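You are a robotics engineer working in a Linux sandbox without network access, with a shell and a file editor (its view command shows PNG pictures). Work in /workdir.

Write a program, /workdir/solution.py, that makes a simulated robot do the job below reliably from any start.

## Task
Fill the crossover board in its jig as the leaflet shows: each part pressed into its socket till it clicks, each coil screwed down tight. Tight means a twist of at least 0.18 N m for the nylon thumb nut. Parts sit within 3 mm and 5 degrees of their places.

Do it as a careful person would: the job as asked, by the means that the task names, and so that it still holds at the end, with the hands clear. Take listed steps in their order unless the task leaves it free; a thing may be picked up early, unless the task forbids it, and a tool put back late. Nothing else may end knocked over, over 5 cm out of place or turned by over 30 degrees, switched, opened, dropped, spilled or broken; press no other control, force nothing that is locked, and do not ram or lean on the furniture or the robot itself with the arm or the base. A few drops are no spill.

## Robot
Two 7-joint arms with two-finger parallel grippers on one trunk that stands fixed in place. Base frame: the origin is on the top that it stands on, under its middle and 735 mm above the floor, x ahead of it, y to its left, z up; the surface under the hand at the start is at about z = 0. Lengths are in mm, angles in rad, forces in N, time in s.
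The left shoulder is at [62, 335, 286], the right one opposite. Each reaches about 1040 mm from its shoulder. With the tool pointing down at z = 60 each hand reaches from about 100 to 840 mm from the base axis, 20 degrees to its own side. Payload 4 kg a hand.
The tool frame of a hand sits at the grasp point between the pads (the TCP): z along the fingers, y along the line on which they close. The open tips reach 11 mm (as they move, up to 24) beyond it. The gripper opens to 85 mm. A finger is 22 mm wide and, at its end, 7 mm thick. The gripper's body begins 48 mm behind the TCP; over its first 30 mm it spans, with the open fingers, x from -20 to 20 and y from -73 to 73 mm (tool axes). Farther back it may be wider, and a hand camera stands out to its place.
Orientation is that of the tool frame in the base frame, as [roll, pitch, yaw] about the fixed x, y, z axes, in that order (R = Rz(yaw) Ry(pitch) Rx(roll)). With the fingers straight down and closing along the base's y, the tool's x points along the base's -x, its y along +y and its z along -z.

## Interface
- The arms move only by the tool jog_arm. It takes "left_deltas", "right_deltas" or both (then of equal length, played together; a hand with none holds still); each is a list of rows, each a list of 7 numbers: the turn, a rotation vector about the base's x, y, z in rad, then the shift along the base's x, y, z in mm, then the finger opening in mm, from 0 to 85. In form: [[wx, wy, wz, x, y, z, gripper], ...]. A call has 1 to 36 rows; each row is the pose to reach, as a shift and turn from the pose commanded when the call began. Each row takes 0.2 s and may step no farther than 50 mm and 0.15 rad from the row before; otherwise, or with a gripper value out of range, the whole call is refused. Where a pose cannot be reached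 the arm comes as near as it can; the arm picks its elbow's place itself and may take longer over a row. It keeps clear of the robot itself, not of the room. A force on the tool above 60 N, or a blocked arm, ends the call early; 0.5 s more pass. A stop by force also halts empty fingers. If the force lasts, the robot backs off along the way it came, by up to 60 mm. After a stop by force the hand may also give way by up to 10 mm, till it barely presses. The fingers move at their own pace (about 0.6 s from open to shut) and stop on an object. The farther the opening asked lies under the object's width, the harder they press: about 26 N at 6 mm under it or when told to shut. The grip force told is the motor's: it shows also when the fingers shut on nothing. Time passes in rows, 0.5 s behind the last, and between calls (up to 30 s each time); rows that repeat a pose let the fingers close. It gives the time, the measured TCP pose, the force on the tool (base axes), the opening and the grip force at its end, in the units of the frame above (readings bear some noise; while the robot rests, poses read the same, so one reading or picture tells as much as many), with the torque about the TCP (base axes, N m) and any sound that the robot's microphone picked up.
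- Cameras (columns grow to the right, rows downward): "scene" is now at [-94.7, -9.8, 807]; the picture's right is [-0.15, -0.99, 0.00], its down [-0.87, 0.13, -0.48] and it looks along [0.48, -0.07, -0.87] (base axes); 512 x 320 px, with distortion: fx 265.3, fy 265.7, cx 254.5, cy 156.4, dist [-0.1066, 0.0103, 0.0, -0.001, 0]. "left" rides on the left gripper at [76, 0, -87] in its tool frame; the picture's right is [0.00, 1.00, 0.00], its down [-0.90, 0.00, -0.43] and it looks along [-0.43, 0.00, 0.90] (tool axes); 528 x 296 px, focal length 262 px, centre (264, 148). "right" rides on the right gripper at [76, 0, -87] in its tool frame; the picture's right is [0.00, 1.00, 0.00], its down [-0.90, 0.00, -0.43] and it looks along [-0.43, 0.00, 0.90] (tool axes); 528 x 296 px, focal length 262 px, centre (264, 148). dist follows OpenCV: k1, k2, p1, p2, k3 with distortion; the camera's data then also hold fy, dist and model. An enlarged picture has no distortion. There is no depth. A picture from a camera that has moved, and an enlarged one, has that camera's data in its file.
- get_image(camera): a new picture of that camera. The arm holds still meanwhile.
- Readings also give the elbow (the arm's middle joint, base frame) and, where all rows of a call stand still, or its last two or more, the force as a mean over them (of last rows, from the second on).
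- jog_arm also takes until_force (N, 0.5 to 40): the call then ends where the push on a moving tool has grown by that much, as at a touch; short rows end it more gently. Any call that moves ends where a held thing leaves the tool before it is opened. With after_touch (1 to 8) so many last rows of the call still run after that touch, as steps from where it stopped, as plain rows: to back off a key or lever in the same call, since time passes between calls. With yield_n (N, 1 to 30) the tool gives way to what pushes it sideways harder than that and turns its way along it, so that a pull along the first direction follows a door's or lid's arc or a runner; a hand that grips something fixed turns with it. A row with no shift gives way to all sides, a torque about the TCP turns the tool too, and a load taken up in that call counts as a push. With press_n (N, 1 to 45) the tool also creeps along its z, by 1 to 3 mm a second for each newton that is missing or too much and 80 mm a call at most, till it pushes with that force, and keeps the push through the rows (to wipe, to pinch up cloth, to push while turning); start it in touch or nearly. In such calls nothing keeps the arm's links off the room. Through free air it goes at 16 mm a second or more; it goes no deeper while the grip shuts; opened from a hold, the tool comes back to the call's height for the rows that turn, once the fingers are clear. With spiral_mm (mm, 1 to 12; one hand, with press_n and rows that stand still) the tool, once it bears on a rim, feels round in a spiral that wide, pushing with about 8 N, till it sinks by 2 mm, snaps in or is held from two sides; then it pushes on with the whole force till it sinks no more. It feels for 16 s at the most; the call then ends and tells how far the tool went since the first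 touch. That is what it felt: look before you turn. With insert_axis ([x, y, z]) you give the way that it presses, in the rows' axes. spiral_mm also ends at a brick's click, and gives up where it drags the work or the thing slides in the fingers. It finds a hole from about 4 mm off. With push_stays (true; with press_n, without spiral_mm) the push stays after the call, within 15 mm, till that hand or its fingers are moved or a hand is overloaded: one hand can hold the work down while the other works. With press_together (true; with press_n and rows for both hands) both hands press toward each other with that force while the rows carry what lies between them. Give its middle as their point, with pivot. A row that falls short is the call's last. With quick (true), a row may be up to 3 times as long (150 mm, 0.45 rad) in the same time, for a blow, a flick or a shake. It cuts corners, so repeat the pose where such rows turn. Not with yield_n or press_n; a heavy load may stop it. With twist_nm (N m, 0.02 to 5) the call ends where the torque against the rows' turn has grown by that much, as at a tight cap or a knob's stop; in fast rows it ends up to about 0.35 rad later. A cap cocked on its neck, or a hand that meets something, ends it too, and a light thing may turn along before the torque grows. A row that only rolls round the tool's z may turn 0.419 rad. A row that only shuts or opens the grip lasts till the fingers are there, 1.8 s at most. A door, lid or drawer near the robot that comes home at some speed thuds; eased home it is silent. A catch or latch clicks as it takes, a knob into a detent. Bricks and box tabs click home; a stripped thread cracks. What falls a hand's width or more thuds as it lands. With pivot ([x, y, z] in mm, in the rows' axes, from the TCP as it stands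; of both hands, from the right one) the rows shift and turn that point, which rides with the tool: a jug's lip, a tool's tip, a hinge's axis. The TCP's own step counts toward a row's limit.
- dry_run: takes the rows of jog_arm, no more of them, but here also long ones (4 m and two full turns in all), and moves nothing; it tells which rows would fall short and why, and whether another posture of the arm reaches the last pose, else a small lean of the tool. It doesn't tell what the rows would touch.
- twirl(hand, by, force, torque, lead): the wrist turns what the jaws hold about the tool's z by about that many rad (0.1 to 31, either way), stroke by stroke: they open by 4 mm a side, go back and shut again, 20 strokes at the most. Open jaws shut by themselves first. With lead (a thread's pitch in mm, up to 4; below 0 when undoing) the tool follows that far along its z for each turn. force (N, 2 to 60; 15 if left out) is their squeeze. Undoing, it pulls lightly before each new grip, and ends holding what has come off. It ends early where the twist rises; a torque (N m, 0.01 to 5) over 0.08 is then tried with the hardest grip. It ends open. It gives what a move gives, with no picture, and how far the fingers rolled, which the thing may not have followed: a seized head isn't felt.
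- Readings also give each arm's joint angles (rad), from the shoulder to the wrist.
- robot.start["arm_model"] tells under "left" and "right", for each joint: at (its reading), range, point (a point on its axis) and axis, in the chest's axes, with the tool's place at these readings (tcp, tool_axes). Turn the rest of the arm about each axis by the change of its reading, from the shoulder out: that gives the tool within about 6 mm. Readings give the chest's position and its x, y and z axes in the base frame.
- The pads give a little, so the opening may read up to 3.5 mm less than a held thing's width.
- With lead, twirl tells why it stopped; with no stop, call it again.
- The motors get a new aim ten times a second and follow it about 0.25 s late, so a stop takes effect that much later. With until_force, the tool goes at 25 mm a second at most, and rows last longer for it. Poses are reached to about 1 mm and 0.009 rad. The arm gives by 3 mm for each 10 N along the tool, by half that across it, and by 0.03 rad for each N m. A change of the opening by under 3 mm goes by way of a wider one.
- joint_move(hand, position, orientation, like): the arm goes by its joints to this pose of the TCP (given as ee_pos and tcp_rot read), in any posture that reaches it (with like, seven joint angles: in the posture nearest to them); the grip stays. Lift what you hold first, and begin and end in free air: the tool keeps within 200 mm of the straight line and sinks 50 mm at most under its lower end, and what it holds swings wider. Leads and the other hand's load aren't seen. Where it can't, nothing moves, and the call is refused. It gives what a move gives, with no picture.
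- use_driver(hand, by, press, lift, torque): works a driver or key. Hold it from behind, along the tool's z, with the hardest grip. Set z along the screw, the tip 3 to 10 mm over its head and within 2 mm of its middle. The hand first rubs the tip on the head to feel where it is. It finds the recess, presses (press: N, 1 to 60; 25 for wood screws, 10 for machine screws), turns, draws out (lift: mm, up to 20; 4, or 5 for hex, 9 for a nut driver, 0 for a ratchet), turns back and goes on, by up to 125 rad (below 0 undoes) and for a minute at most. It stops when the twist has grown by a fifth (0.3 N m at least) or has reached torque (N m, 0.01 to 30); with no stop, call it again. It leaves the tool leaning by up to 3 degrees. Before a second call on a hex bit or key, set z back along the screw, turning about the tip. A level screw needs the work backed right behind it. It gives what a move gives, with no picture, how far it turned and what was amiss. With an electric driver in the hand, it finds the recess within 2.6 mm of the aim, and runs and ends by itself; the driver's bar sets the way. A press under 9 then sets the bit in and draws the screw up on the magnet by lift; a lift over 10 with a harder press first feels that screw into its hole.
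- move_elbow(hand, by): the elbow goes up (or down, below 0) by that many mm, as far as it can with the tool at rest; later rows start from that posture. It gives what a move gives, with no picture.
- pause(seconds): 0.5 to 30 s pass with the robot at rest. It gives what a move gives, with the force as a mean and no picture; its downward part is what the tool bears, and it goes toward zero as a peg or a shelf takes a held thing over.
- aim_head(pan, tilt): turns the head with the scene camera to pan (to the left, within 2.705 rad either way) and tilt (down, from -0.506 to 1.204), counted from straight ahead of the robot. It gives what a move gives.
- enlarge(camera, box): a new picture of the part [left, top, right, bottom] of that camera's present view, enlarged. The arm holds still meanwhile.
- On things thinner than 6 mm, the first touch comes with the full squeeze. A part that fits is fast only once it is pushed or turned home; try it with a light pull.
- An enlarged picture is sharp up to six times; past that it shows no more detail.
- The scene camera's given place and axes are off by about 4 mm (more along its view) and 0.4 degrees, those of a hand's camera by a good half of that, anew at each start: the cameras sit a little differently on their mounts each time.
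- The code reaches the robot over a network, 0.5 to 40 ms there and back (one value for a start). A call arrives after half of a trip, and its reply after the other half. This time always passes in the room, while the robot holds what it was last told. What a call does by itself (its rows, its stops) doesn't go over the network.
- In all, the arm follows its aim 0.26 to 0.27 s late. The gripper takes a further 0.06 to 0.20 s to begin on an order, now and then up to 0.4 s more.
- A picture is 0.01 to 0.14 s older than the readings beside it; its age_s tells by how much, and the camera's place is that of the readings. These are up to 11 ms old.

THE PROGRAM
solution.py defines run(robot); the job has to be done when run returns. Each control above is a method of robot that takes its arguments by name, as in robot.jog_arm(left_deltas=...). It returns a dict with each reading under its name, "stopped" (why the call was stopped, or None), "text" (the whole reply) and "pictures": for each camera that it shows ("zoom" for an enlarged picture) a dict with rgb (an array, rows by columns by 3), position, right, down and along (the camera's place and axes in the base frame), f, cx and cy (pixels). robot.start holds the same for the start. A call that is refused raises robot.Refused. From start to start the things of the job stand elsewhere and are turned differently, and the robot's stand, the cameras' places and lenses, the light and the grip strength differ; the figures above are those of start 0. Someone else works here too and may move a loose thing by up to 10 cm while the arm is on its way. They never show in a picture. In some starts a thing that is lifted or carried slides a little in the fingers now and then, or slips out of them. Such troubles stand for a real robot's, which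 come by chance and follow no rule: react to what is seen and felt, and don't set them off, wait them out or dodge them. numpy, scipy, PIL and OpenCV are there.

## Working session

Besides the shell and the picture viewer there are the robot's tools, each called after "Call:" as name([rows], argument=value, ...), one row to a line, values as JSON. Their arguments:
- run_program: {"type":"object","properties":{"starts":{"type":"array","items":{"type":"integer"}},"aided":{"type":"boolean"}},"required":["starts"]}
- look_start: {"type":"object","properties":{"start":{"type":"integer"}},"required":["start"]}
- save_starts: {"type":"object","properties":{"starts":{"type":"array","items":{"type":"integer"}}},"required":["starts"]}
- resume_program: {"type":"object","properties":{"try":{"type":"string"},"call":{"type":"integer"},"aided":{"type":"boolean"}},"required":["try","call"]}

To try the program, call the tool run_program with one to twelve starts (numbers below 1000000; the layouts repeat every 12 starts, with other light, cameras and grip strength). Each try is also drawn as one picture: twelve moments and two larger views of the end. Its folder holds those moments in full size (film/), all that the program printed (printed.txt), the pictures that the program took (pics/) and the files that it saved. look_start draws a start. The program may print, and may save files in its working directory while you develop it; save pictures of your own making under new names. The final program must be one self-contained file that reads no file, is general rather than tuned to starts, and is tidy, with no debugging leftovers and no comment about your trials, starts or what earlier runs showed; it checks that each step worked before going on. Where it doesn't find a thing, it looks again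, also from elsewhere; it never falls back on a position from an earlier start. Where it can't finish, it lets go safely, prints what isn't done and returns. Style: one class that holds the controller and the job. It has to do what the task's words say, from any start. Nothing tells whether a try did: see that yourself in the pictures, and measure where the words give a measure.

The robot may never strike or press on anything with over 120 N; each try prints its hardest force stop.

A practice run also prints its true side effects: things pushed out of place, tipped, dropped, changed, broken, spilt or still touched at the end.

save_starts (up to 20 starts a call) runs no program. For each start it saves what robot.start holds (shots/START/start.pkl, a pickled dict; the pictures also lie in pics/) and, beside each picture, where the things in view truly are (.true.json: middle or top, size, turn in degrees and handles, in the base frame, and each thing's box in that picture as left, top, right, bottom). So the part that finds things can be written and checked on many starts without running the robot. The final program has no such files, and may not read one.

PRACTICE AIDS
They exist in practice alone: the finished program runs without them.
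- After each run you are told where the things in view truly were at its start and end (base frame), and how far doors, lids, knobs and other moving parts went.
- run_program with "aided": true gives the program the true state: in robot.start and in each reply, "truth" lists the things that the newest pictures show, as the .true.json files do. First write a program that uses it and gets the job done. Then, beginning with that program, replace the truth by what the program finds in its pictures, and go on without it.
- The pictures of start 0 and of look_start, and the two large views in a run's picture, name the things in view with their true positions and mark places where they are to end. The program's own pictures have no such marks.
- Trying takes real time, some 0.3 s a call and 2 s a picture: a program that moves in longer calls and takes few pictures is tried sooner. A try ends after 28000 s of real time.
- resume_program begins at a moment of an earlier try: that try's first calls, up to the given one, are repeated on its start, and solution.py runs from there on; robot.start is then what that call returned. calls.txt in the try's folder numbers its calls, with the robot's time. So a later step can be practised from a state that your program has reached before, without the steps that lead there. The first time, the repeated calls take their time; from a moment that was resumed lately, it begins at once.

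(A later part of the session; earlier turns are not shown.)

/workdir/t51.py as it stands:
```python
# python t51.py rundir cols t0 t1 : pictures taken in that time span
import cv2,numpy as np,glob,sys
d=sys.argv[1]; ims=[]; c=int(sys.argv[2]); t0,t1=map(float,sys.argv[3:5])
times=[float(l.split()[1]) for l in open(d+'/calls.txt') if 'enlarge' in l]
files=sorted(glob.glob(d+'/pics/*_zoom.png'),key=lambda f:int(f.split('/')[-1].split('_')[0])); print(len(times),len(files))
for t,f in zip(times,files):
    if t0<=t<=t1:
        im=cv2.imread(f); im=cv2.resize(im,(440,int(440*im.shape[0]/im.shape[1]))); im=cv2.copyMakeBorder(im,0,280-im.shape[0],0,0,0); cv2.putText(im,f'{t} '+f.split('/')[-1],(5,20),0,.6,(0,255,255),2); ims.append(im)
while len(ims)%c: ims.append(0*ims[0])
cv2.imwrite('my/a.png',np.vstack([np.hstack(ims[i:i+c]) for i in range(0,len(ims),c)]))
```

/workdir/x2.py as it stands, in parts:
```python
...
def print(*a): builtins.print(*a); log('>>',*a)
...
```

```bash
cd /workdir; sed -n 1900,2138p solution.py; sed -n 415,505p runs/037_start90/calls.txt
```

```text
            raise RuntimeError(f"the {self.load[hand].name} doesn't find its way in")
        return heard

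    def press(self, hand, force, **options):
        return self.jog(hand, [self.tool(hand)] * 3, press_n=force, insert_axis=[0, 0, -1], **options)["text"]

    def height_over(self, hand, part):
        return self.load_pose(hand)[2, 3] - part[2, 3]

    def put_on_stud(self, name, target, rim, inside):
        """Fetch a coil or a nut and lower it onto its stud. Gives the hand that holds it there."""
        hand = self.fetch(name, target)
        gripped = self.load[hand].T
        self.studs_tried.append(target)
        part = self.hover(hand, target)
        self.measure_load(hand, [self.view_of_load(hand, hand)])
        if gap(gripped, self.load[hand].T)[0] > 2.5:
            raise RuntimeError(f"the {name} has slid in the fingers")
        self.lower(hand, part, rim, inside)
        return hand

    def left_on_stud(self, name, target):
        """Look whether a step that broke off has left the part on its stud. Gives the hand that looked, and the part's height."""
        if not any(T is target for T in self.studs_tried):
            return None, np.inf
        hand = self.looking_hand(target[:3, 3], 200, 22)
        self.park(other(hand))
        self.travel(hand, self.viewpoint(hand, target[:3, 3], 200, 22).T)
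        return hand, self.stands_out(hand, name, target)

    def mount_coil(self, name, target):
        hand, height = self.left_on_stud(name, target)
        if height > 2.5:
            hand = self.put_on_stud(name, target, 2 * KINDS[name].half[2] + STUD_EXCESS, 8)
            self.let_go(hand)
        return hand, target

    def mount_nut(self, name, target):
        if not any(np.linalg.norm((coil.T - target)[:2, 3]) < 5 for coil in self.mounted):
            raise LookupError("a thumb nut's coil isn't on its stud")
        width, height = 2 * KINDS[name].half[0], self.left_on_stud(name, target)[1]
        grip = Record(T=pose((tip_reach(width) - 3) * Z, axes(-Z, X)), width=width)
        if np.isinf(height):
            hand, height = self.put_on_stud(name, target, STUD_EXCESS, (STUD_EXCESS + THREAD_LENGTH) / 2), THREAD_LENGTH
            self.load[hand] = None
        else:
            hand = min(HANDS, key=lambda hand: np.linalg.norm(self.arms[hand].shoulder - target[:3, 3]))
            self.grip[hand] = round(width + 8)
            self.come_in(hand, shifted(self.come_over(hand, name, grip, target).T, height * Z))
        self.screw_down(hand, (target @ grip.T)[:3, 3], width, height)
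        self.let_go(hand, 2)
        return hand, target

    def screw_down(self, hand, end, width, height):
        """Turn a nut down in wide strokes till it is near its seat, and twirl it tight. end is the tool's place then."""
        middle = pose(end, axes(-Z, end - self.arms[hand].shoulder))

        def take_aim(height):
            angle = spin_of(middle[:3, :3].T @ self.tool(hand)[:3, :3])[2]
            self.set_grip(hand, width + 8)
            self.settle(hand, middle @ pose(-height * Z, turn(2, angle)))
            return angle

        angle = take_aim(height)
        while height > 1.9:
            back, on = np.linspace(angle, -STROKE / 2, 16), np.r_[np.linspace(-STROKE / 2, STROKE / 2, 12), STROKE / 2]
            heights = height - np.r_[0 * back, on - on[0]] / (2 * np.pi)
            openings = [self.grip[hand]] * len(back) + [round(width - SQUEEZE)] * (len(on) - 1) + [self.grip[hand]]
            if self.jog(hand, middle @ pose(np.outer(-heights, Z), turn(2, np.r_[back, on])), openings, twist_nm=0.15)["stopped"]:
                break
            angle, height = on[-1], heights[-1]
        for torque in NUT_TORQUES:
            take_aim(1.5)
            report = self.call("twirl", hand=hand, by=10, lead=1.0, force=45, torque=torque)["text"]
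            self.grip[hand] = self.opening(hand)
            if "rose to the torque" in report:
                return
            if "nothing" in report:
                self.miss(end)
                raise RuntimeError("the thumb nut has left its stud")
        raise RuntimeError("the thumb nut doesn't get tight")

    def plug_in(self, name, target):
        giver = self.fetch(name, target)
        hand, (show, stations) = other(giver), self.hand_over(giver, target)
        for k in range(3):
            if k:
                self.travel(hand, show)
                self.travel(giver, stations[0])
            self.inspect_load(hand, stations)
            part = self.hover(hand, target)
            if not self.has_slid(hand):
                break
        heard = self.lower(hand, part, PIN_LENGTH + 1, PIN_LENGTH + 0.4)
        for force, options in ((16, {}), (16, dict(spiral_mm=3)), (30, {})):
            heard += self.press(hand, force, **options)
            if "snap" in heard or "click" in heard:
                self.press(hand, 16)
                self.let_go(hand)
                return hand, part
        raise RuntimeError(f"the {name} doesn't click in")

    def has_slid(self, hand):
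        """Whether the load's edges have moved in the picture of the hand's own camera since it was measured."""
        load, view = self.load[hand], self.view_of_load(hand, hand)
        before, now = (outline(load.name, self.tool(hand) @ T, view, view.blinds)
                       for T in (load.seen_at, self.load_in_own_view(hand, view)))
        shifts = (now.pixels - before.pixels)[before.weight > 0, 1] / pixels_per_mm(view, self.load_pose(hand)[:3, 3])
        return len(shifts) > 0 and (abs(shifts.mean()) > 0.7 or np.abs(shifts).max() > 1.5)

    def stands_out(self, hand, name, part):
        """How far a mounted part stands above its place, as the hand's camera sees it; infinite if it isn't there."""
        views = [self.close_up(hand, part[:3, 3], 4 * KINDS[name].half.max() + 50)]
        prior, starts = stiffness_of(np.eye(3), (0.2, 0.2, 5), (1, 1, 1)), shifted(part, np.outer([0, 2, 4, 6], Z))
        for last in (False, True):
            views[-1].blinds += [s for thing in self.mounted if thing.T is not part for s in part_solids(thing.name, thing.T)[:1]]
            fits = [judge(name, views, fine_fit(name, views, T, (T, prior), (1.2, 0.9, 0.6, 0.4))) for T in starts]
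            fit = rather(fits[0], best_of(fits))
            height = fit.T[2, 3] - part[2, 3] if fit.quality > 0.15 else np.inf
            if height < 1.5 or last:
                return height
            views.append(self.look(hand, part[:3, 3], 200, 40, 135, views))

    # ------------------------------------------------------------ the job

    def find(self, name, target):
        """A measured part of this name, with all round it and its target measured too. One on the board comes first."""
        for search in (self.survey, lambda: self.survey(everywhere=True), None):
            while True:
                known = [thing for thing in self.things if thing.name == name]
                thing = min(known, key=lambda thing: thing.failures - 4 * self.on_board(thing.place), default=None)
                near = self.things_round(thing) + self.things_near(target[:3, 3], 40) if thing else []
                alike = [spot for spot in self.things if name in names_for(spot.colour) and (not thing or self.on_board(spot.place))]
                if spots := [spot for spot in near + alike if not spot.name]:
                    self.examine(max(spots, key=lambda spot: spot.strength + (spot.colour == KINDS[name].colour)))
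                elif thing:
                    return thing
                else:
                    break
            if search:
                search()
        raise LookupError(f"no {name} is to be found")

    def fetch(self, name, target):
        """Pick up a part by a grip from which it gets to its target. Gives the hand that has it."""
        for _ in range(6):
            thing = self.find(name, target)
            if self.move_one_of([stray for stray in self.things_near(target[:3, 3], 40) if stray is not thing]):
                continue
            if grips := [grip for hand in HANDS if (grip := self.grip_to_finish(hand, thing, target))]:
                grip = min(grips, key=lambda grip: grip.cost)
                self.pick_up(thing, grip)
                return grip.hand
            if not self.move_one_of(self.things_round(thing)):
                thing.name, thing.failures = None, thing.failures + 1
                break
        raise RuntimeError(f"there is no room to grip the {name}")

    def move_one_of(self, things):
        """Move the first of these parts that can be gripped to a free spot. Tells whether there was one."""
        for source, thing in product((grips_on, rough_grips_on), things):
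            if grip := self.grip_to_move(thing, source):
                self.pick_up(thing, grip)
                self.set_aside(grip.hand)
                return True
        return False

    def install(self, name, target):
        """Mount a part, and make sure that it sits in its place."""
        mount = self.plug_in if KINDS[name].pitch else self.mount_nut if name == "thumb nut" else self.mount_coil
        hand, part = mount(name, target)
        self.mounted.append(measured_part(name, part))
        height = self.stands_out(hand, name, part)
        if np.isinf(height):
            self.miss(self.mounted.pop().place)
            raise RuntimeError(f"the {name} isn't in its place")
        for thing in self.things_near(part[:3, 3], 10):
            self.forget(thing)
        if height > 2.5:
            raise LookupError(f"the {name} stands {height:.0f} mm too high")

    def recover(self):
        """Draw the hands back, put down what they hold, and look where something went missing."""
        for hand in sorted(HANDS, key=lambda hand: bool(self.load[hand])):
            T, load = self.tool(hand), self.load[hand]
            if not load and self.now[hand + "_opening"] > self.grip[hand] + 2.5:
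                self.set_grip(hand, self.opening(hand) + 8)
            if self.room(hand, T, self.obstacles() + self.arm_with_load(other(hand)), load=load) < 12:
                self.slide(hand, shifted(T, 45 * Z) if load else backed(T, APPROACH), 5, until_force=15)
        for hand in HANDS:
            if self.load[hand]:
                self.set_aside(hand)
        while self.leads:
            self.scan(self.leads.pop())

    def attempt(self, action, *arguments, tries=8):
        """Whether an action works in one of several tries."""
        for _ in range(tries):
            try:
                self.recover()
                action(*arguments)
                return True
            except (RuntimeError, ValueError, IndexError, cv2.error) as trouble:
                print(f"Trouble at {self.now['time']:.0f} s: {trouble}.")
            except LookupError as lack:
                print(f"Giving up a step: {lack}.")
                break
        return False

    def steps(self):
        """The parts in the leaflet's order, each with its pose in the board's frame."""
        return ([(name, pose((x, y, KINDS[name].half[2] - SOCKET_HEIGHT))) for name, x, y in STUDS]
                + [("thumb nut", pose((x, y, 2 * KINDS[name].half[2]))) for name, x, y in STUDS]
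                + [(name, pose((x, y, KINDS[name].half[2]), turn(2, angle * DEG))) for name, x, y, angle in SOCKETS])

    def work_through(self, steps):
        """Take these steps in their order. Gives those that are left undone."""
        self.to_do, undone = list(steps), []
        for step in steps:
            if not self.attempt(self.install, *step):
                undone.append(step)
            self.to_do.pop(0)
        return undone

    def run(self):
        undone = ["the whole board"]
        if self.attempt(self.find_the_board, tries=3) and self.attempt(self.survey, tries=3):
            skipped = self.work_through([(name, self.board @ T) for name, T in self.steps()])
            undone = [f"the {name} at {T[:2, 3].round()}" for name, T in self.work_through(skipped)]
        for hand in HANDS:
            if not self.attempt(self.park, hand, tries=2) and self.load[hand]:
                with suppress(RuntimeError):
                    self.put_down_here(hand)
        for what in undone:
            print(f"Not done: {what}.")


def run(robot):
    Job(robot).run()
415 922.2 s jog_arm
416 929.4 s jog_arm
417 930.3 s jog_arm
418 931.3 s jog_arm
419 932.2 s jog_arm
420 933.2 s jog_arm
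421 934.1 s jog_arm
422 972.5 s twirl
423 973.5 s jog_arm
424 974.4 s jog_arm
425 975.4 s jog_arm
426 976.3 s jog_arm
427 977.2 s jog_arm
428 1034.0 s twirl
429 1035.7 s jog_arm
430 1036.6 s jog_arm
431 1037.6 s jog_arm
432 1038.5 s jog_arm
433 1039.5 s jog_arm
434 1087.2 s twirl
435 1088.5 s jog_arm
436 1089.4 s jog_arm
437 1090.4 s jog_arm
438 1091.3 s jog_arm
439 1150.5 s twirl
440 1151.8 s jog_arm
441 1152.7 s jog_arm
442 1220.2 s twirl
443 1222.9 s jog_arm
444 1223.2 s dry_run
445 1229.3 s jog_arm
446 1230.3 s pause
447 1230.3 s enlarge
448 1230.5 s dry_run
449 1233.2 s jog_arm
450 1234.2 s jog_arm
451 1235.7 s jog_arm
452 1237.8 s jog_arm
453 1239.2 s jog_arm
454 1239.9 s jog_arm
455 1240.9 s jog_arm
456 1241.6 s jog_arm
457 1242.6 s jog_arm
458 1243.5 s jog_arm
459 1244.5 s jog_arm
460 1245.4 s jog_arm
461 1288.6 s twirl
462 1289.6 s jog_arm
463 1290.5 s jog_arm
464 1291.5 s jog_arm
465 1292.4 s jog_arm
466 1293.4 s jog_arm
467 1354.8 s twirl
468 1355.8 s jog_arm
469 1356.7 s jog_arm
470 1429.1 s twirl
471 1430.3 s jog_arm
472 1431.3 s jog_arm
473 1432.2 s jog_arm
474 1433.2 s jog_arm
475 1434.1 s jog_arm
476 1504.8 s twirl
477 1505.8 s jog_arm
478 1506.7 s jog_arm
479 1569.0 s twirl
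480 1571.9 s jog_arm
481 1572.1 s dry_run
482 1574.2 s jog_arm
483 1575.2 s pause
484 1575.2 s enlarge
485 1575.3 s dry_run
486 1578.0 s jog_arm
487 1579.1 s jog_arm
488 1580.6 s jog_arm
489 1582.0 s jog_arm
490 1583.1 s jog_arm
491 1583.9 s jog_arm
492 1584.8 s jog_arm
493 1585.6 s jog_arm
494 1586.5 s jog_arm
495 1641.5 s twirl
496 1642.8 s jog_arm
497 1643.8 s jog_arm
498 1689.3 s twirl
499 1690.8 s jog_arm
500 1692.0 s jog_arm
501 1693.0 s pause
502 1693.0 s enlarge
503 1697.5 s dry_run
504 1703.4 s jog_arm
505 1704.7 s move_elbow
```

```bash
cd /workdir; python t51.py runs/037_start90 4 900 1720
```

```text
214 214
```

View /workdir/my/a.png

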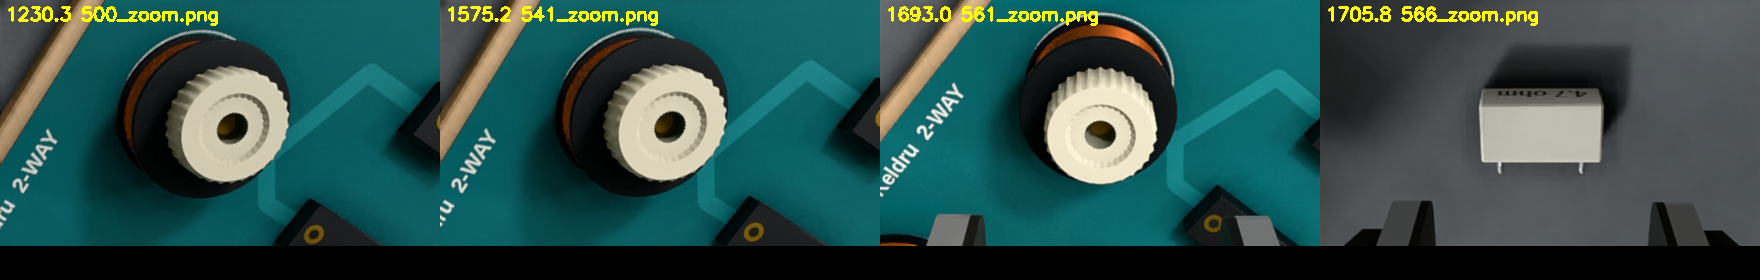

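```bash
cd /workdir; for s in 88 89 90 91 92 93 94 95 96 97 98 99; do echo "== $s: $(grep -c twirl runs/037_start$s/calls.txt) twirls"; cat runs/037_start$s/printed.txt; done; grep -n "NUT_TORQUES\|STROKE =\|SQUEEZE =\|THREAD_LENGTH =\|STUD_EXCESS =" solution.py; sed -n 1,90p solution.py
```

```text
== 88: 7 twirls
== 89: 9 twirls
Trouble at 114 s: the large coil isn't where it was.
Trouble at 1780 s: the yellow capacitor isn't where it was.
Trouble at 2267 s: the green terminal block slipped out of the right hand.
Trouble at 2582 s: the grey terminal block slipped out of the left hand.
== 90: 18 twirls
Trouble at 169 s: the left hand closed to 37 mm on a width of 46 mm.
Trouble at 1220 s: the thumb nut doesn't get tight.
Trouble at 1569 s: the thumb nut doesn't get tight.
== 91: 7 twirls
Trouble at 1763 s: the yellow capacitor slipped out of the left hand.
Trouble at 2626 s: the grey terminal block slipped out of the left hand.
Trouble at 2817 s: the grey terminal block can't be handed over.
== 92: 6 twirls
== 93: 11 twirls
Trouble at 117 s: the large coil slipped out of the left hand.
Trouble at 706 s: the right hand closed to 15 mm on a width of 24 mm.
== 94: 9 twirls
== 95: 9 twirls
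== 96: 7 twirls
== 97: 10 twirls
== 98: 10 twirls
== 99: 6 twirls
Trouble at 842 s: the thumb nut slipped out of the right hand.
Trouble at 1340 s: the red capacitor slipped out of the right hand.
58:STROKE = 4.4
60:SQUEEZE = 9.0
62:NUT_TORQUES = (0.3, 0.27, 0.24, 0.24, 0.24)
78:STUD_EXCESS = 10.0
79:THREAD_LENGTH = 6.7
1971:        for torque in NUT_TORQUES:
"""Fill the crossover board: coils onto their studs, thumb nuts tight, then the plug-in parts.

The plug-in parts lie on their sides. One hand picks a part up, the other takes it over by its top
end, and presses it into its socket. Things are measured by fitting their edges in enlarged pictures
of the hand cameras, which are first calibrated on the rings of the sockets.

Lengths are in mm and poses are 4 x 4 matrices. A part's frame sits in the middle of its body, with
x along its row of pins and z from the pins to its top. The board's frame sits on top of its middle
socket, with x toward the studs.
"""
from bisect import bisect_left
from contextlib import suppress
from functools import lru_cache
from itertools import islice, product
from types import SimpleNamespace as Record

import cv2
import numpy as np
from scipy.optimize import least_squares, minimize
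from scipy.spatial.transform import Rotation

HANDS = ("left", "right")
DEG = np.pi / 180
X, Y, Z = np.eye(3)


def kind_of_part(colour, size, pitch=0.0, bore=0.0, is_round=False, takes_wires=False):
    return Record(colour=colour, half=np.array(size) / 2, pitch=pitch, bore=bore, is_round=is_round, takes_wires=takes_wires)


KINDS = {
    "large coil": kind_of_part("coil", (55.8, 55.8, 24), bore=7.4, is_round=True),
    "medium coil": kind_of_part("coil", (45.8, 45.8, 20), bore=7.4, is_round=True),
    "small coil": kind_of_part("coil", (35.8, 35.8, 17), bore=7.4, is_round=True),
    "thumb nut": kind_of_part("white", (23.6, 23.6, 14), bore=6.6, is_round=True),
    "resistor": kind_of_part("white", (30, 11, 16), pitch=21),
    "red capacitor": kind_of_part("red", (26, 11, 20), pitch=18),
    "yellow capacitor": kind_of_part("yellow", (32, 18, 28), pitch=24),
    "blue capacitor": kind_of_part("blue", (20, 20, 34), pitch=8, is_round=True),
    "fuse": kind_of_part("orange", (20, 9, 16), pitch=13),
    "grey terminal block": kind_of_part("grey", (21, 14, 17), pitch=10.5, takes_wires=True),
    "green terminal block": kind_of_part("green", (21, 14, 17), pitch=10.5, takes_wires=True),
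    "rack": kind_of_part("wood", (110, 210, 12)),
    "carton": kind_of_part("wood", (158, 239, 80)),
}
# A nut is a dished wheel on a narrower boss. Radius and height of the wheel's two rims, and of the circles
# on its top and on its underside: the edge of the dish or of the boss, and the bore.
NUT_RIMS = ((11.45, 7.0), (11.7, -3.5))
NUT_CIRCLES = (((7.5, 7.0), (3.3, 5.8)), ((7.4, -7.0), (3.3, -7.0)))
PIN_LENGTH = 6.0
LIMB_RADIUS = 54.0
# Turned farther inward than this, an arm would reach round the pole that carries the head.
POLE_BEARING = 1.9
HAND_CAMERA = np.array([[0, -0.9018, -0.4321, 76], [1, 0, 0, 0], [0, -0.4321, 0.9018, -87], [0, 0, 0, 1]])

# How far a hand comes in along its fingers, and the wrist's stroke on a nut (rad).
APPROACH = 55.0
STROKE = 4.4
# The fingers are told to close this far under a part's width.
SQUEEZE = 9.0
# The twists (N m) tried on a nut in turn, for fingers that slip on it; all are over the 0.18 that is asked for.
NUT_TORQUES = (0.3, 0.27, 0.24, 0.24, 0.24)
# The play of each open finger beside a part, the room then wanted round the hand, and what that choice costs.
GRIP_PLAYS = ((5, 3, 0), (3, 2, 0.8), (2, 1, 2))

# The leaflet: each stud's coil and place, and in their order the parts with their sockets (x, y, turn).
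STUDS = (("large coil", 57, 88), ("medium coil", 57, 0), ("small coil", 57, -85))
SOCKETS = (
    ("resistor", 0, 76, 0), ("resistor", 0, 0, 0), ("resistor", 0, -38, 0),
    ("red capacitor", -48, 66, 90), ("red capacitor", -48, -66, 90),
    ("yellow capacitor", 0, 38, 0), ("yellow capacitor", 0, -76, 0),
    ("blue capacitor", 0, 114, 0), ("blue capacitor", 0, -114, 0),
    ("fuse", -48, 22, 90),
    ("green terminal block", -48, 110, 90), ("grey terminal block", -48, -22, 90), ("grey terminal block", -48, -110, 90),
)
SOCKET_HEIGHT = 7.0
SOCKET_LEVEL = 20.8
STUD_EXCESS = 10.0
THREAD_LENGTH = 6.7
BENCH_HALF_WIDTH = 590.0

# The corners of the tent that the leaflet forms, over the middle of its footprint.
LEAFLET = np.array([(x, y, z) for x, z in ((-96, 0), (96, 0), (61, 257)) for y in (-211, 211)], float)

# Ranges of hue and saturation, once the table has its usual tint.
TABLE_TINT = np.float32([0.95, 1.0, 1.05])
HUES = {"red": (340, 8, 0.5, 1), "orange": (8, 33, 0.62, 1), "yellow": (40, 68, 0.62, 1), "green": (95, 158, 0.35, 1),
        "teal": (162, 200, 0.4, 1), "blue": (202, 250, 0.55, 1), "wood": (12, 48, 0.2, 0.95)}
```

```bash
cd /workdir; cat > t90.py <<'E'
import cv2,numpy as np,glob
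ims=[]
for s in range(88,100):
    d=f'runs/037_start{s}'
    f=sorted(glob.glob(d+'/film/*.png'))[-1]
    im=cv2.imread(f); print(s,f,im.shape)
    im=cv2.resize(im,(640,400),interpolation=cv2.INTER_CUBIC); cv2.putText(im,str(s),(5,25),0,.8,(0,255,255),2); ims.append(im)
cv2.imwrite('my/ends.png',np.vstack([np.hstack(ims[i:i+3]) for i in range(0,12,3)]))
# close-up after the last twirl of each nut
tiles=[]
for s in range(88,100):
    d=f'runs/037_start{s}'
    L=[l.split() for l in open(d+'/calls.txt')]
    files=sorted(glob.glob(d+'/pics/*_zoom.png'),key=lambda f:int(f.split('/')[-1].split('_')[0]))
    k=-1; pend=False; row=[]
    for l in L:
        if l[-1]=='twirl': pend=True
        if l[-1]=='enlarge':
            k+=1
            if pend:
                pend=False; im=cv2.imread(files[k]); h,w=im.shape[:2]; im=cv2.resize(im[:,(w-h)//2-20:(w+h)//2+20],(230,200)); cv2.putText(im,f'{s} {l[1]}',(3,16),0,.5,(0,255,255),2); row.append(im)
    print(s,len(row)); tiles+=row[:2]+row[-1:]
cv2.imwrite('my/nuts.png',np.vstack([np.hstack(tiles[i:i+6]) for i in range(0,36,6)]))
E
python t90.py
```

```text
88 runs/037_start88/film/11_2114s.png (400, 640, 3)
89 runs/037_start89/film/11_2862s.png (400, 640, 3)
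90 runs/037_start90/film/11_2890s.png (400, 640, 3)
91 runs/037_start91/film/11_2922s.png (400, 640, 3)
92 runs/037_start92/film/11_2227s.png (400, 640, 3)
93 runs/037_start93/film/11_2858s.png (400, 640, 3)
94 runs/037_start94/film/11_2243s.png (400, 640, 3)
95 runs/037_start95/film/11_2312s.png (400, 640, 3)
96 runs/037_start96/film/11_2315s.png (400, 640, 3)
97 runs/037_start97/film/11_2513s.png (400, 640, 3)
98 runs/037_start98/film/11_2277s.png (400, 640, 3)
99 runs/037_start99/film/11_2680s.png (400, 640, 3)
88 3
89 3
90 5
91 3
92 3
93 3
94 3
95 3
96 3
97 3
98 3
99 3
```

View /workdir/my/ends.png

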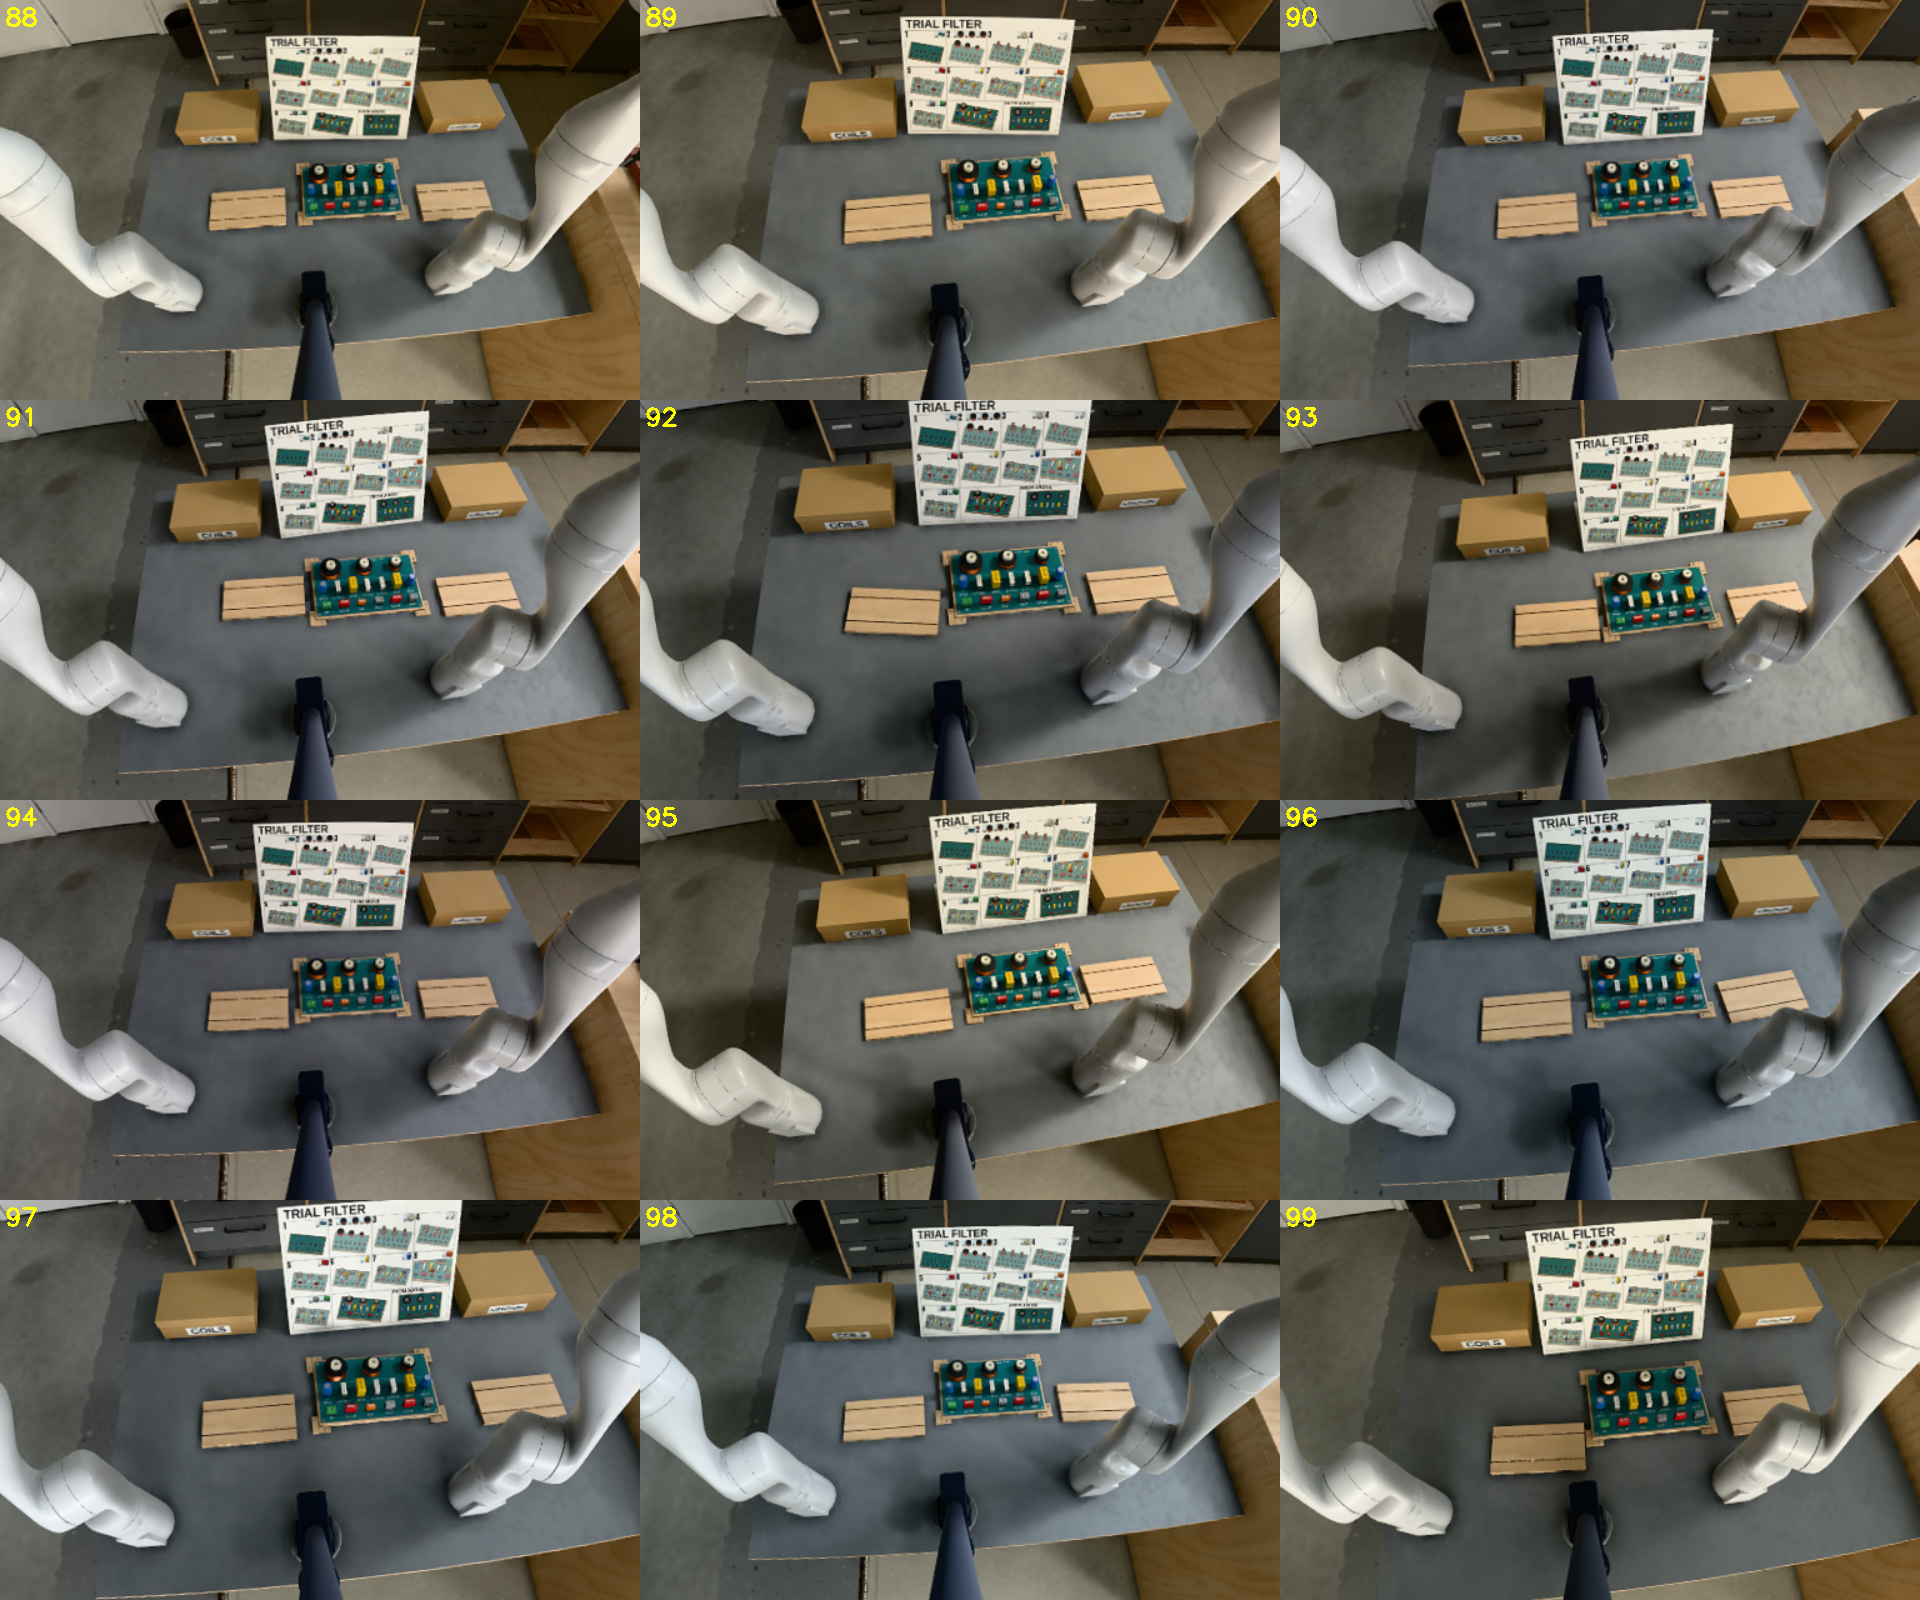

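View /workdir/my/nuts.png

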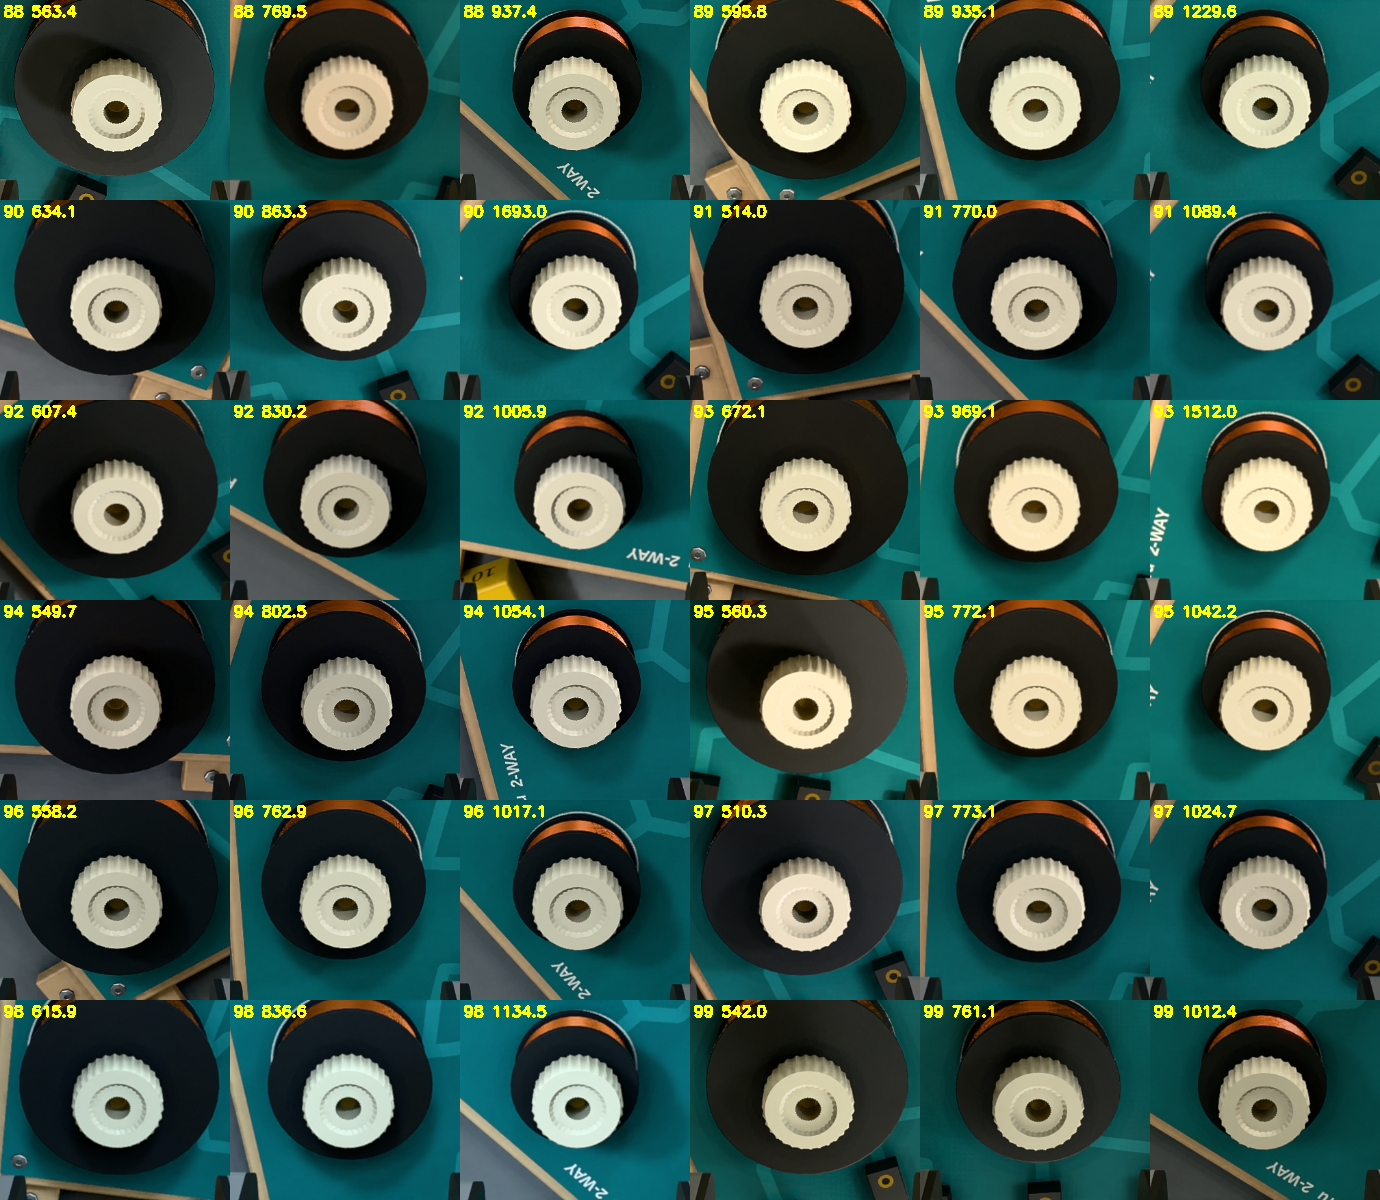

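```bash
cd /workdir; cat > probe90.py <<'E'
import numpy as np
def run(robot):
    print("START:", robot.start["text"][:900])
    h = "right"
    op = robot.start[h + "_opening"]
    def tz(r): return r[h + "_ft_torque"][2]
    r = robot.pause(seconds=1); print("open", op, r[h + "_ft_torque"], r[h + "_ee_pos"], r[h + "_tcp_rot"])
    robot.enlarge(camera=h, box=[200, 110, 330, 240])
    for rep in range(2):
        robot.jog_arm(**{h + "_deltas": [[0, 0, 0.2, 0, 0, 0, 32], [0, 0, 0.4, 0, 0, 0, 32]]})
        r = robot.jog_arm(**{h + "_deltas": [[0, 0, 0, 0, 0, 0, 0]] * 5})
        print("shut", r[h + "_opening"], r[h + "_gripper_force"], r[h + "_ft_torque"])
        for k in range(12):
            r = robot.jog_arm(**{h + "_deltas": [[0, 0, -0.03, 0, 0, 0, 0]] * 3})
            print(k, "yaw", r[h + "_tcp_rot"][2], "torque", r[h + "_ft_torque"], "force", r[h + "_contact_force"], "opening", r[h + "_opening"])
        robot.jog_arm(**{h + "_deltas": [[0, 0, 0, 0, 0, 0, 32]] * 3})
        robot.enlarge(camera=h, box=[200, 110, 330, 240])
    for t in (0.2, 0.24):
        print(t, robot.twirl(hand=h, by=3, lead=1.0, force=45, torque=t)["text"][:500])
E
cp probe90.py solution.py
```

```text
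(no output)
```

Call:
resume_program(try="037_start90", call=498)

```text
start 90: the program ran to its end; ended at 1758 s after 36 calls; force stops 0; side effects: none; picture: runs/038_start90/film.png
truly, at the start (base frame, mm): large copper coil middle [430.0, 61.0, 12.0], turned -155.0 degrees; medium copper coil middle [448.0, 223.0, 10.0], turned 140.0 degrees; small copper coil middle [161.0, -137.0, 9.0], turned -36.0 degrees; blue capacitor middle [351.0, 287.0, 10.0], turned 11.0 degrees; ceramic resistor middle [75.0, 125.0, 6.0], turned -46.0 degrees; yellow capacitor middle [462.0, -430.0, 9.0], turned 127.0 degrees; ceramic resistor middle [392.0, 145.0, 6.0], turned 174.0 degrees; ceramic resistor middle [441.0, -257.0, 6.0], turned 73.0 degrees; yellow capacitor middle [148.0, 236.0, 9.0], turned -110.0 degrees; blue capacitor middle [365.0, -392.0, 10.0], turned -75.0 degrees; green terminal block middle [164.0, -221.0, 7.0], turned -114.0 degrees; red capacitor middle [277.0, 7.0, 6.0], turned 178.0 degrees; plug-in fuse middle [373.0, -489.0, 5.0], turned -103.0 degrees; red capacitor middle [431.0, 133.0, 6.0], turned -107.0 degrees; grey terminal block middle [388.0, 217.0, 7.0], turned -49.0 degrees; nylon thumb nut middle [445.0, -301.0, 7.0], turned -169.0 degrees
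truly, at the end (base frame, mm): large copper coil middle [372.0, -83.0, 26.0], turned -180.0 degrees; medium copper coil middle [373.0, -170.0, 24.0], turned 66.0 degrees; small copper coil middle [372.0, -254.0, 22.0], turned -19.0 degrees; blue capacitor middle [351.0, 287.0, 10.0], turned 11.0 degrees; ceramic resistor middle [75.0, 125.0, 6.0], turned -46.0 degrees; yellow capacitor middle [462.0, -430.0, 9.0], turned 127.0 degrees; ceramic resistor middle [392.0, 145.0, 6.0], turned 174.0 degrees; ceramic resistor middle [441.0, -257.0, 6.0], turned 73.0 degrees; yellow capacitor middle [148.0, 236.0, 9.0], turned -110.0 degrees; blue capacitor middle [365.0, -392.0, 10.0], turned -75.0 degrees; green terminal block middle [164.0, -221.0, 7.0], turned -114.0 degrees; red capacitor middle [277.0, 7.0, 6.0], turned 178.0 degrees; plug-in fuse middle [373.0, -489.0, 5.0], turned -103.0 degrees; red capacitor middle [431.0, 133.0, 6.0], turned -107.0 degrees; grey terminal block middle [388.0, 217.0, 7.0], turned -49.0 degrees; nylon thumb nut middle [372.0, -255.0, 38.0], turned -153.0 degrees
opening 24.2
5 yaw -0.674 torque [0.1, -0.08, 0.01] force [0.3, -0.4, 0.4] opening 24.2
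6 yaw -0.703 torque [-0.01, -0.02, 0.06] force [0.6, -2.8, -0.4] opening 23.5
7 yaw -0.735 torque [0.04, 0.01, -0.01] force [1.1, -0.8, 0.4] opening 23.5
8 yaw -0.766 torque [0.05, 0.0, -0.05] force [-0.3, -0.5, 0.0] opening 23.5
9 yaw -0.794 torque [-0.06, 0.08, 0.01] force [-2.1, -0.2, 2.6] opening 23.3
10 yaw -0.824 torque [-0.03, 0.01, 0.08] force [-2.1, -0.5, 3.5] opening 23.3
11 yaw -0.851 torque [0.01, 0.0, 0.12] force [1.0, 2.3, 0.6] opening 23.3
shut 23.5 20.9 [0.1, 0.02, 0.08]
0 yaw -0.482 torque [0.0, 0.05, 0.12] force [-0.7, 0.5, 2.7] opening 23.9
1 yaw -0.513 torque [-0.01, 0.02, 0.09] force [0.5, 0.4, 2.2] opening 23.9
2 yaw -0.541 torque [-0.03, -0.04, 0.14] force [2.6, 0.7, 0.8] opening 23.9
3 yaw -0.571 torque [0.1, -0.03, 0.08] force [0.0, 2.5, 2.9] opening 23.9
4 yaw -0.604 torque [0.09, -0.04, 0.0] force [0.0, -0.5, 1.6] opening 23.9
5 yaw -0.633 torque [0.09, -0.04, 0.02] force [0.9, 0.8, 3.2] opening 23.9
6 yaw -0.663 torque [0.02, -0.04, -0.03] force [0.7, -0.3, 2.6] opening 23.9
7 yaw -0.696 torque [-0.06, 0.02, -0.01] force [0.6, 0.2, -0.1] opening 23.5
8 yaw -0.726 torque [0.01, 0.03, 0.04] force [-1.6, 0.4, 0.9] opening 23.5
9 yaw -0.754 torque [-0.1, 0.06, -0.01] force [-0.8, -0.8, 1.9] opening 23.5
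10 yaw -0.782 torque [0.0, -0.01, -0.04] force [-1.0, -0.8, 3.0] opening 23.5
11 yaw -0.812 torque [0.01, -0.05, 0.0] force [0.1, -0.4, 3.7] opening 23.2
0.2 time: 1739.3
left_ee_pos: [223.3, 694.4, 301.4]
left_tcp_rot: [-3.138, 0.004, 1.145]
left_contact_force: [0.3, 0.4, -0.2]
left_mean force: [0.15, -0.13, -0.05]
left_ft_torque: [0.01, 0.03, 0.02]
left_opening: 43.4
left_gripper_force: 0.0
left_joint angles: [-0.525, 0.279, 0.824, 1.63, -0.208, 1.326, 0.236]
left_elbow: [161.5, 396.3, 689.0]
right_ee_pos: [372.3, -255.9, 60.8]
right_tcp_rot: [-3.142, -0.01, -0.883]
right_contact_force: [-0.6, 0.2, 0.1]
right_mean force: [-0.06, 0.0, -0.01]
right_f
0.24 time: 1758.4
left_ee_pos: [223.3, 694.4, 301.4]
left_tcp_rot: [-3.138, 0.004, 1.145]
left_contact_force: [0.0, 0.7, 0.0]
left_mean force: [0.13, 0.08, 0.01]
left_ft_torque: [0.0, 0.03, -0.01]
left_opening: 43.4
left_gripper_force: 0.0
left_joint angles: [-0.525, 0.279, 0.824, 1.63, -0.208, 1.326, 0.236]
left_elbow: [161.5, 396.3, 689.0]
right_ee_pos: [371.6, -254.8, 61.5]
right_tcp_rot: [-3.134, -0.002, -1.786]
right_contact_force: [0.6, -0.3, -0.4]
right_mean force: [0.18, -0.06, -0.04]
right_f
```

```bash
cd /workdir; cp final_v2.py solution.py; ls runs | tail -2
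```

```text
037_start99
038_start90
```

```bash
cd /workdir; cmp solution.py final_v2.py && echo restored; cat runs/038_start90/printed.txt | cut -c1-220 | head -60; ls runs/038_start90 runs/038_start90/pics | tail -30; tail -40 runs/038_start90/calls.txt
```

```text
restored
START: time: 1689.3
left_ee_pos: [223.3, 694.4, 301.4]
left_tcp_rot: [-3.138, 0.004, 1.145]
left_contact_force: [0.6, 0.0, 0.7]
left_mean force: [-0.17, 0.02, -0.14]
left_ft_torque: [0.01, -0.03, 0.02]
left_opening: 43.4
left_gripper_force: 0.1
left_joint angles: [-0.525, 0.279, 0.824, 1.63, -0.208, 1.326, 0.236]
left_elbow: [161.5, 396.3, 689.0]
right_ee_pos: [372.1, -255.5, 60.7]
right_tcp_rot: [3.138, -0.01, -0.894]
right_contact_force: [-0.3, -0.3, -0.3]
right_mean force: [-0.04, 0.1, 0.12]
right_ft_torque: [0.01, 0.03, 0.0]
right_opening: 35.9
right_gripper_force: 0.0
right_joint angles: [0.482, 0.49, 0.318, 2.258, -0.333, 0.433, -0.787]
right_elbow: [239.3, -240.3, 657.7]
chest position: [0.0, -0.0, 285.7]
chest axes: [[1.0, 0.0, 0.0], [0.0, 1.0, 0.0], [0.0, 0.0, 1.0]]
head pan, tilt: [-0.101, 1.1]
fingers rolled: 5.829
strokes: 4
stopped: the twist at the wrist rose to the torque asked f
open 35.9 [0.0, -0.01, 0.0] [372.1, -255.5, 60.7] [3.138, -0.01, -0.894]
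shut 24.2 21.2 [-0.06, 0.02, 0.09]
0 yaw -0.52 torque [0.11, 0.03, 0.15] force [-1.1, 3.1, 0.4] opening 24.2
1 yaw -0.551 torque [-0.03, 0.04, 0.17] force [0.7, 0.1, 0.9] opening 24.2
2 yaw -0.583 torque [0.04, -0.01, 0.02] force [-1.6, 0.4, 0.4] opening 24.2
3 yaw -0.613 torque [0.09, -0.04, 0.01] force [-0.3, -0.7, 0.0] opening 24.2
4 yaw -0.641 torque [0.03, -0.02, 0.03] force [-0.2, -0.1, 0.7] opening 24.2
5 yaw -0.674 torque [0.1, -0.08, 0.01] force [0.3, -0.4, 0.4] opening 24.2
6 yaw -0.703 torque [-0.01, -0.02, 0.06] force [0.6, -2.8, -0.4] opening 23.5
7 yaw -0.735 torque [0.04, 0.01, -0.01] force [1.1, -0.8, 0.4] opening 23.5
8 yaw -0.766 torque [0.05, 0.0, -0.05] force [-0.3, -0.5, 0.0] opening 23.5
9 yaw -0.794 torque [-0.06, 0.08, 0.01] force [-2.1, -0.2, 2.6] opening 23.3
10 yaw -0.824 torque [-0.03, 0.01, 0.08] force [-2.1, -0.5, 3.5] opening 23.3
11 yaw -0.851 torque [0.01, 0.0, 0.12] force [1.0, 2.3, 0.6] opening 23.3
shut 23.5 20.9 [0.1, 0.02, 0.08]
0 yaw -0.482 torque [0.0, 0.05, 0.12] force [-0.7, 0.5, 2.7] opening 23.9
1 yaw -0.513 torque [-0.01, 0.02, 0.09] force [0.5, 0.4, 2.2] opening 23.9
2 yaw -0.541 torque [-0.03, -0.04, 0.14] force [2.6, 0.7, 0.8] opening 23.9
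3 yaw -0.571 torque [0.1, -0.03, 0.08] force [0.0, 2.5, 2.9] opening 23.9
4 yaw -0.604 torque [0.09, -0.04, 0.0] force [0.0, -0.5, 1.6] opening 23.9
5 yaw -0.633 torque [0.09, -0.04, 0.02] force [0.9, 0.8, 3.2] opening 23.9
6 yaw -0.663 torque [0.02, -0.04, -0.03] force [0.7, -0.3, 2.6] opening 23.9
7 yaw -0.696 torque [-0.06, 0.02, -0.01] force [0.6, 0.2, -0.1] opening 23.5
8 yaw -0.726 torque [0.01, 0.03, 0.04] force [-1.6, 0.4, 0.9] opening 23.5
9 yaw -0.754 torque [-0.1, 0.06, -0.01] force [-0.8, -0.8, 1.9] opening 23.5
10 yaw -0.782 torque [0.0, -0.01, -0.04] force [-1.0, -0.8, 3.0] opening 23.5
11 yaw -0.812 torque [0.01, -0.05, 0.0] force [0.1, -0.4, 3.7] opening 23.2
0.2 time: 1739.3
left_ee_pos: [223.3, 694.4, 301.4]
left_tcp_rot: [-3.138, 0.004, 1.145]
left_contact_force: [0.3, 0.4, -0.2]
left_mean force: [0.15, -0.13, -0.05]
left_ft_torque: [0.01, 0.03, 0.02]
left_opening: 43.4
left_gripper_force: 0.0
runs/038_start90:
calls.txt
film
film.png
pics
printed.txt
solution.py

runs/038_start90/pics:
560_zoom.json
560_zoom.png
576_zoom.json
576_zoom.png
592_zoom.json
592_zoom.png
495 1641.5 s twirl
496 1642.8 s jog_arm
497 1643.8 s jog_arm
498 1689.3 s twirl
499 1690.8 s pause
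500 1690.8 s enlarge
501 1691.8 s jog_arm
502 1693.8 s jog_arm
503 1694.9 s jog_arm
504 1696.1 s jog_arm
505 1697.2 s jog_arm
506 1698.4 s jog_arm
507 1699.5 s jog_arm
508 1700.7 s jog_arm
509 1701.8 s jog_arm
510 1703.0 s jog_arm
511 1704.1 s jog_arm
512 1705.2 s jog_arm
513 1706.4 s jog_arm
514 1707.5 s jog_arm
515 1708.9 s jog_arm
516 1708.9 s enlarge
517 1709.9 s jog_arm
518 1711.6 s jog_arm
519 1712.8 s jog_arm
520 1713.9 s jog_arm
521 1715.1 s jog_arm
522 1716.2 s jog_arm
523 1717.4 s jog_arm
524 1718.5 s jog_arm
525 1719.7 s jog_arm
526 1720.8 s jog_arm
527 1722.0 s jog_arm
528 1723.1 s jog_arm
529 1724.2 s jog_arm
530 1725.4 s jog_arm
531 1727.4 s jog_arm
532 1727.4 s enlarge
533 1739.3 s twirl
534 1758.4 s twirl
```

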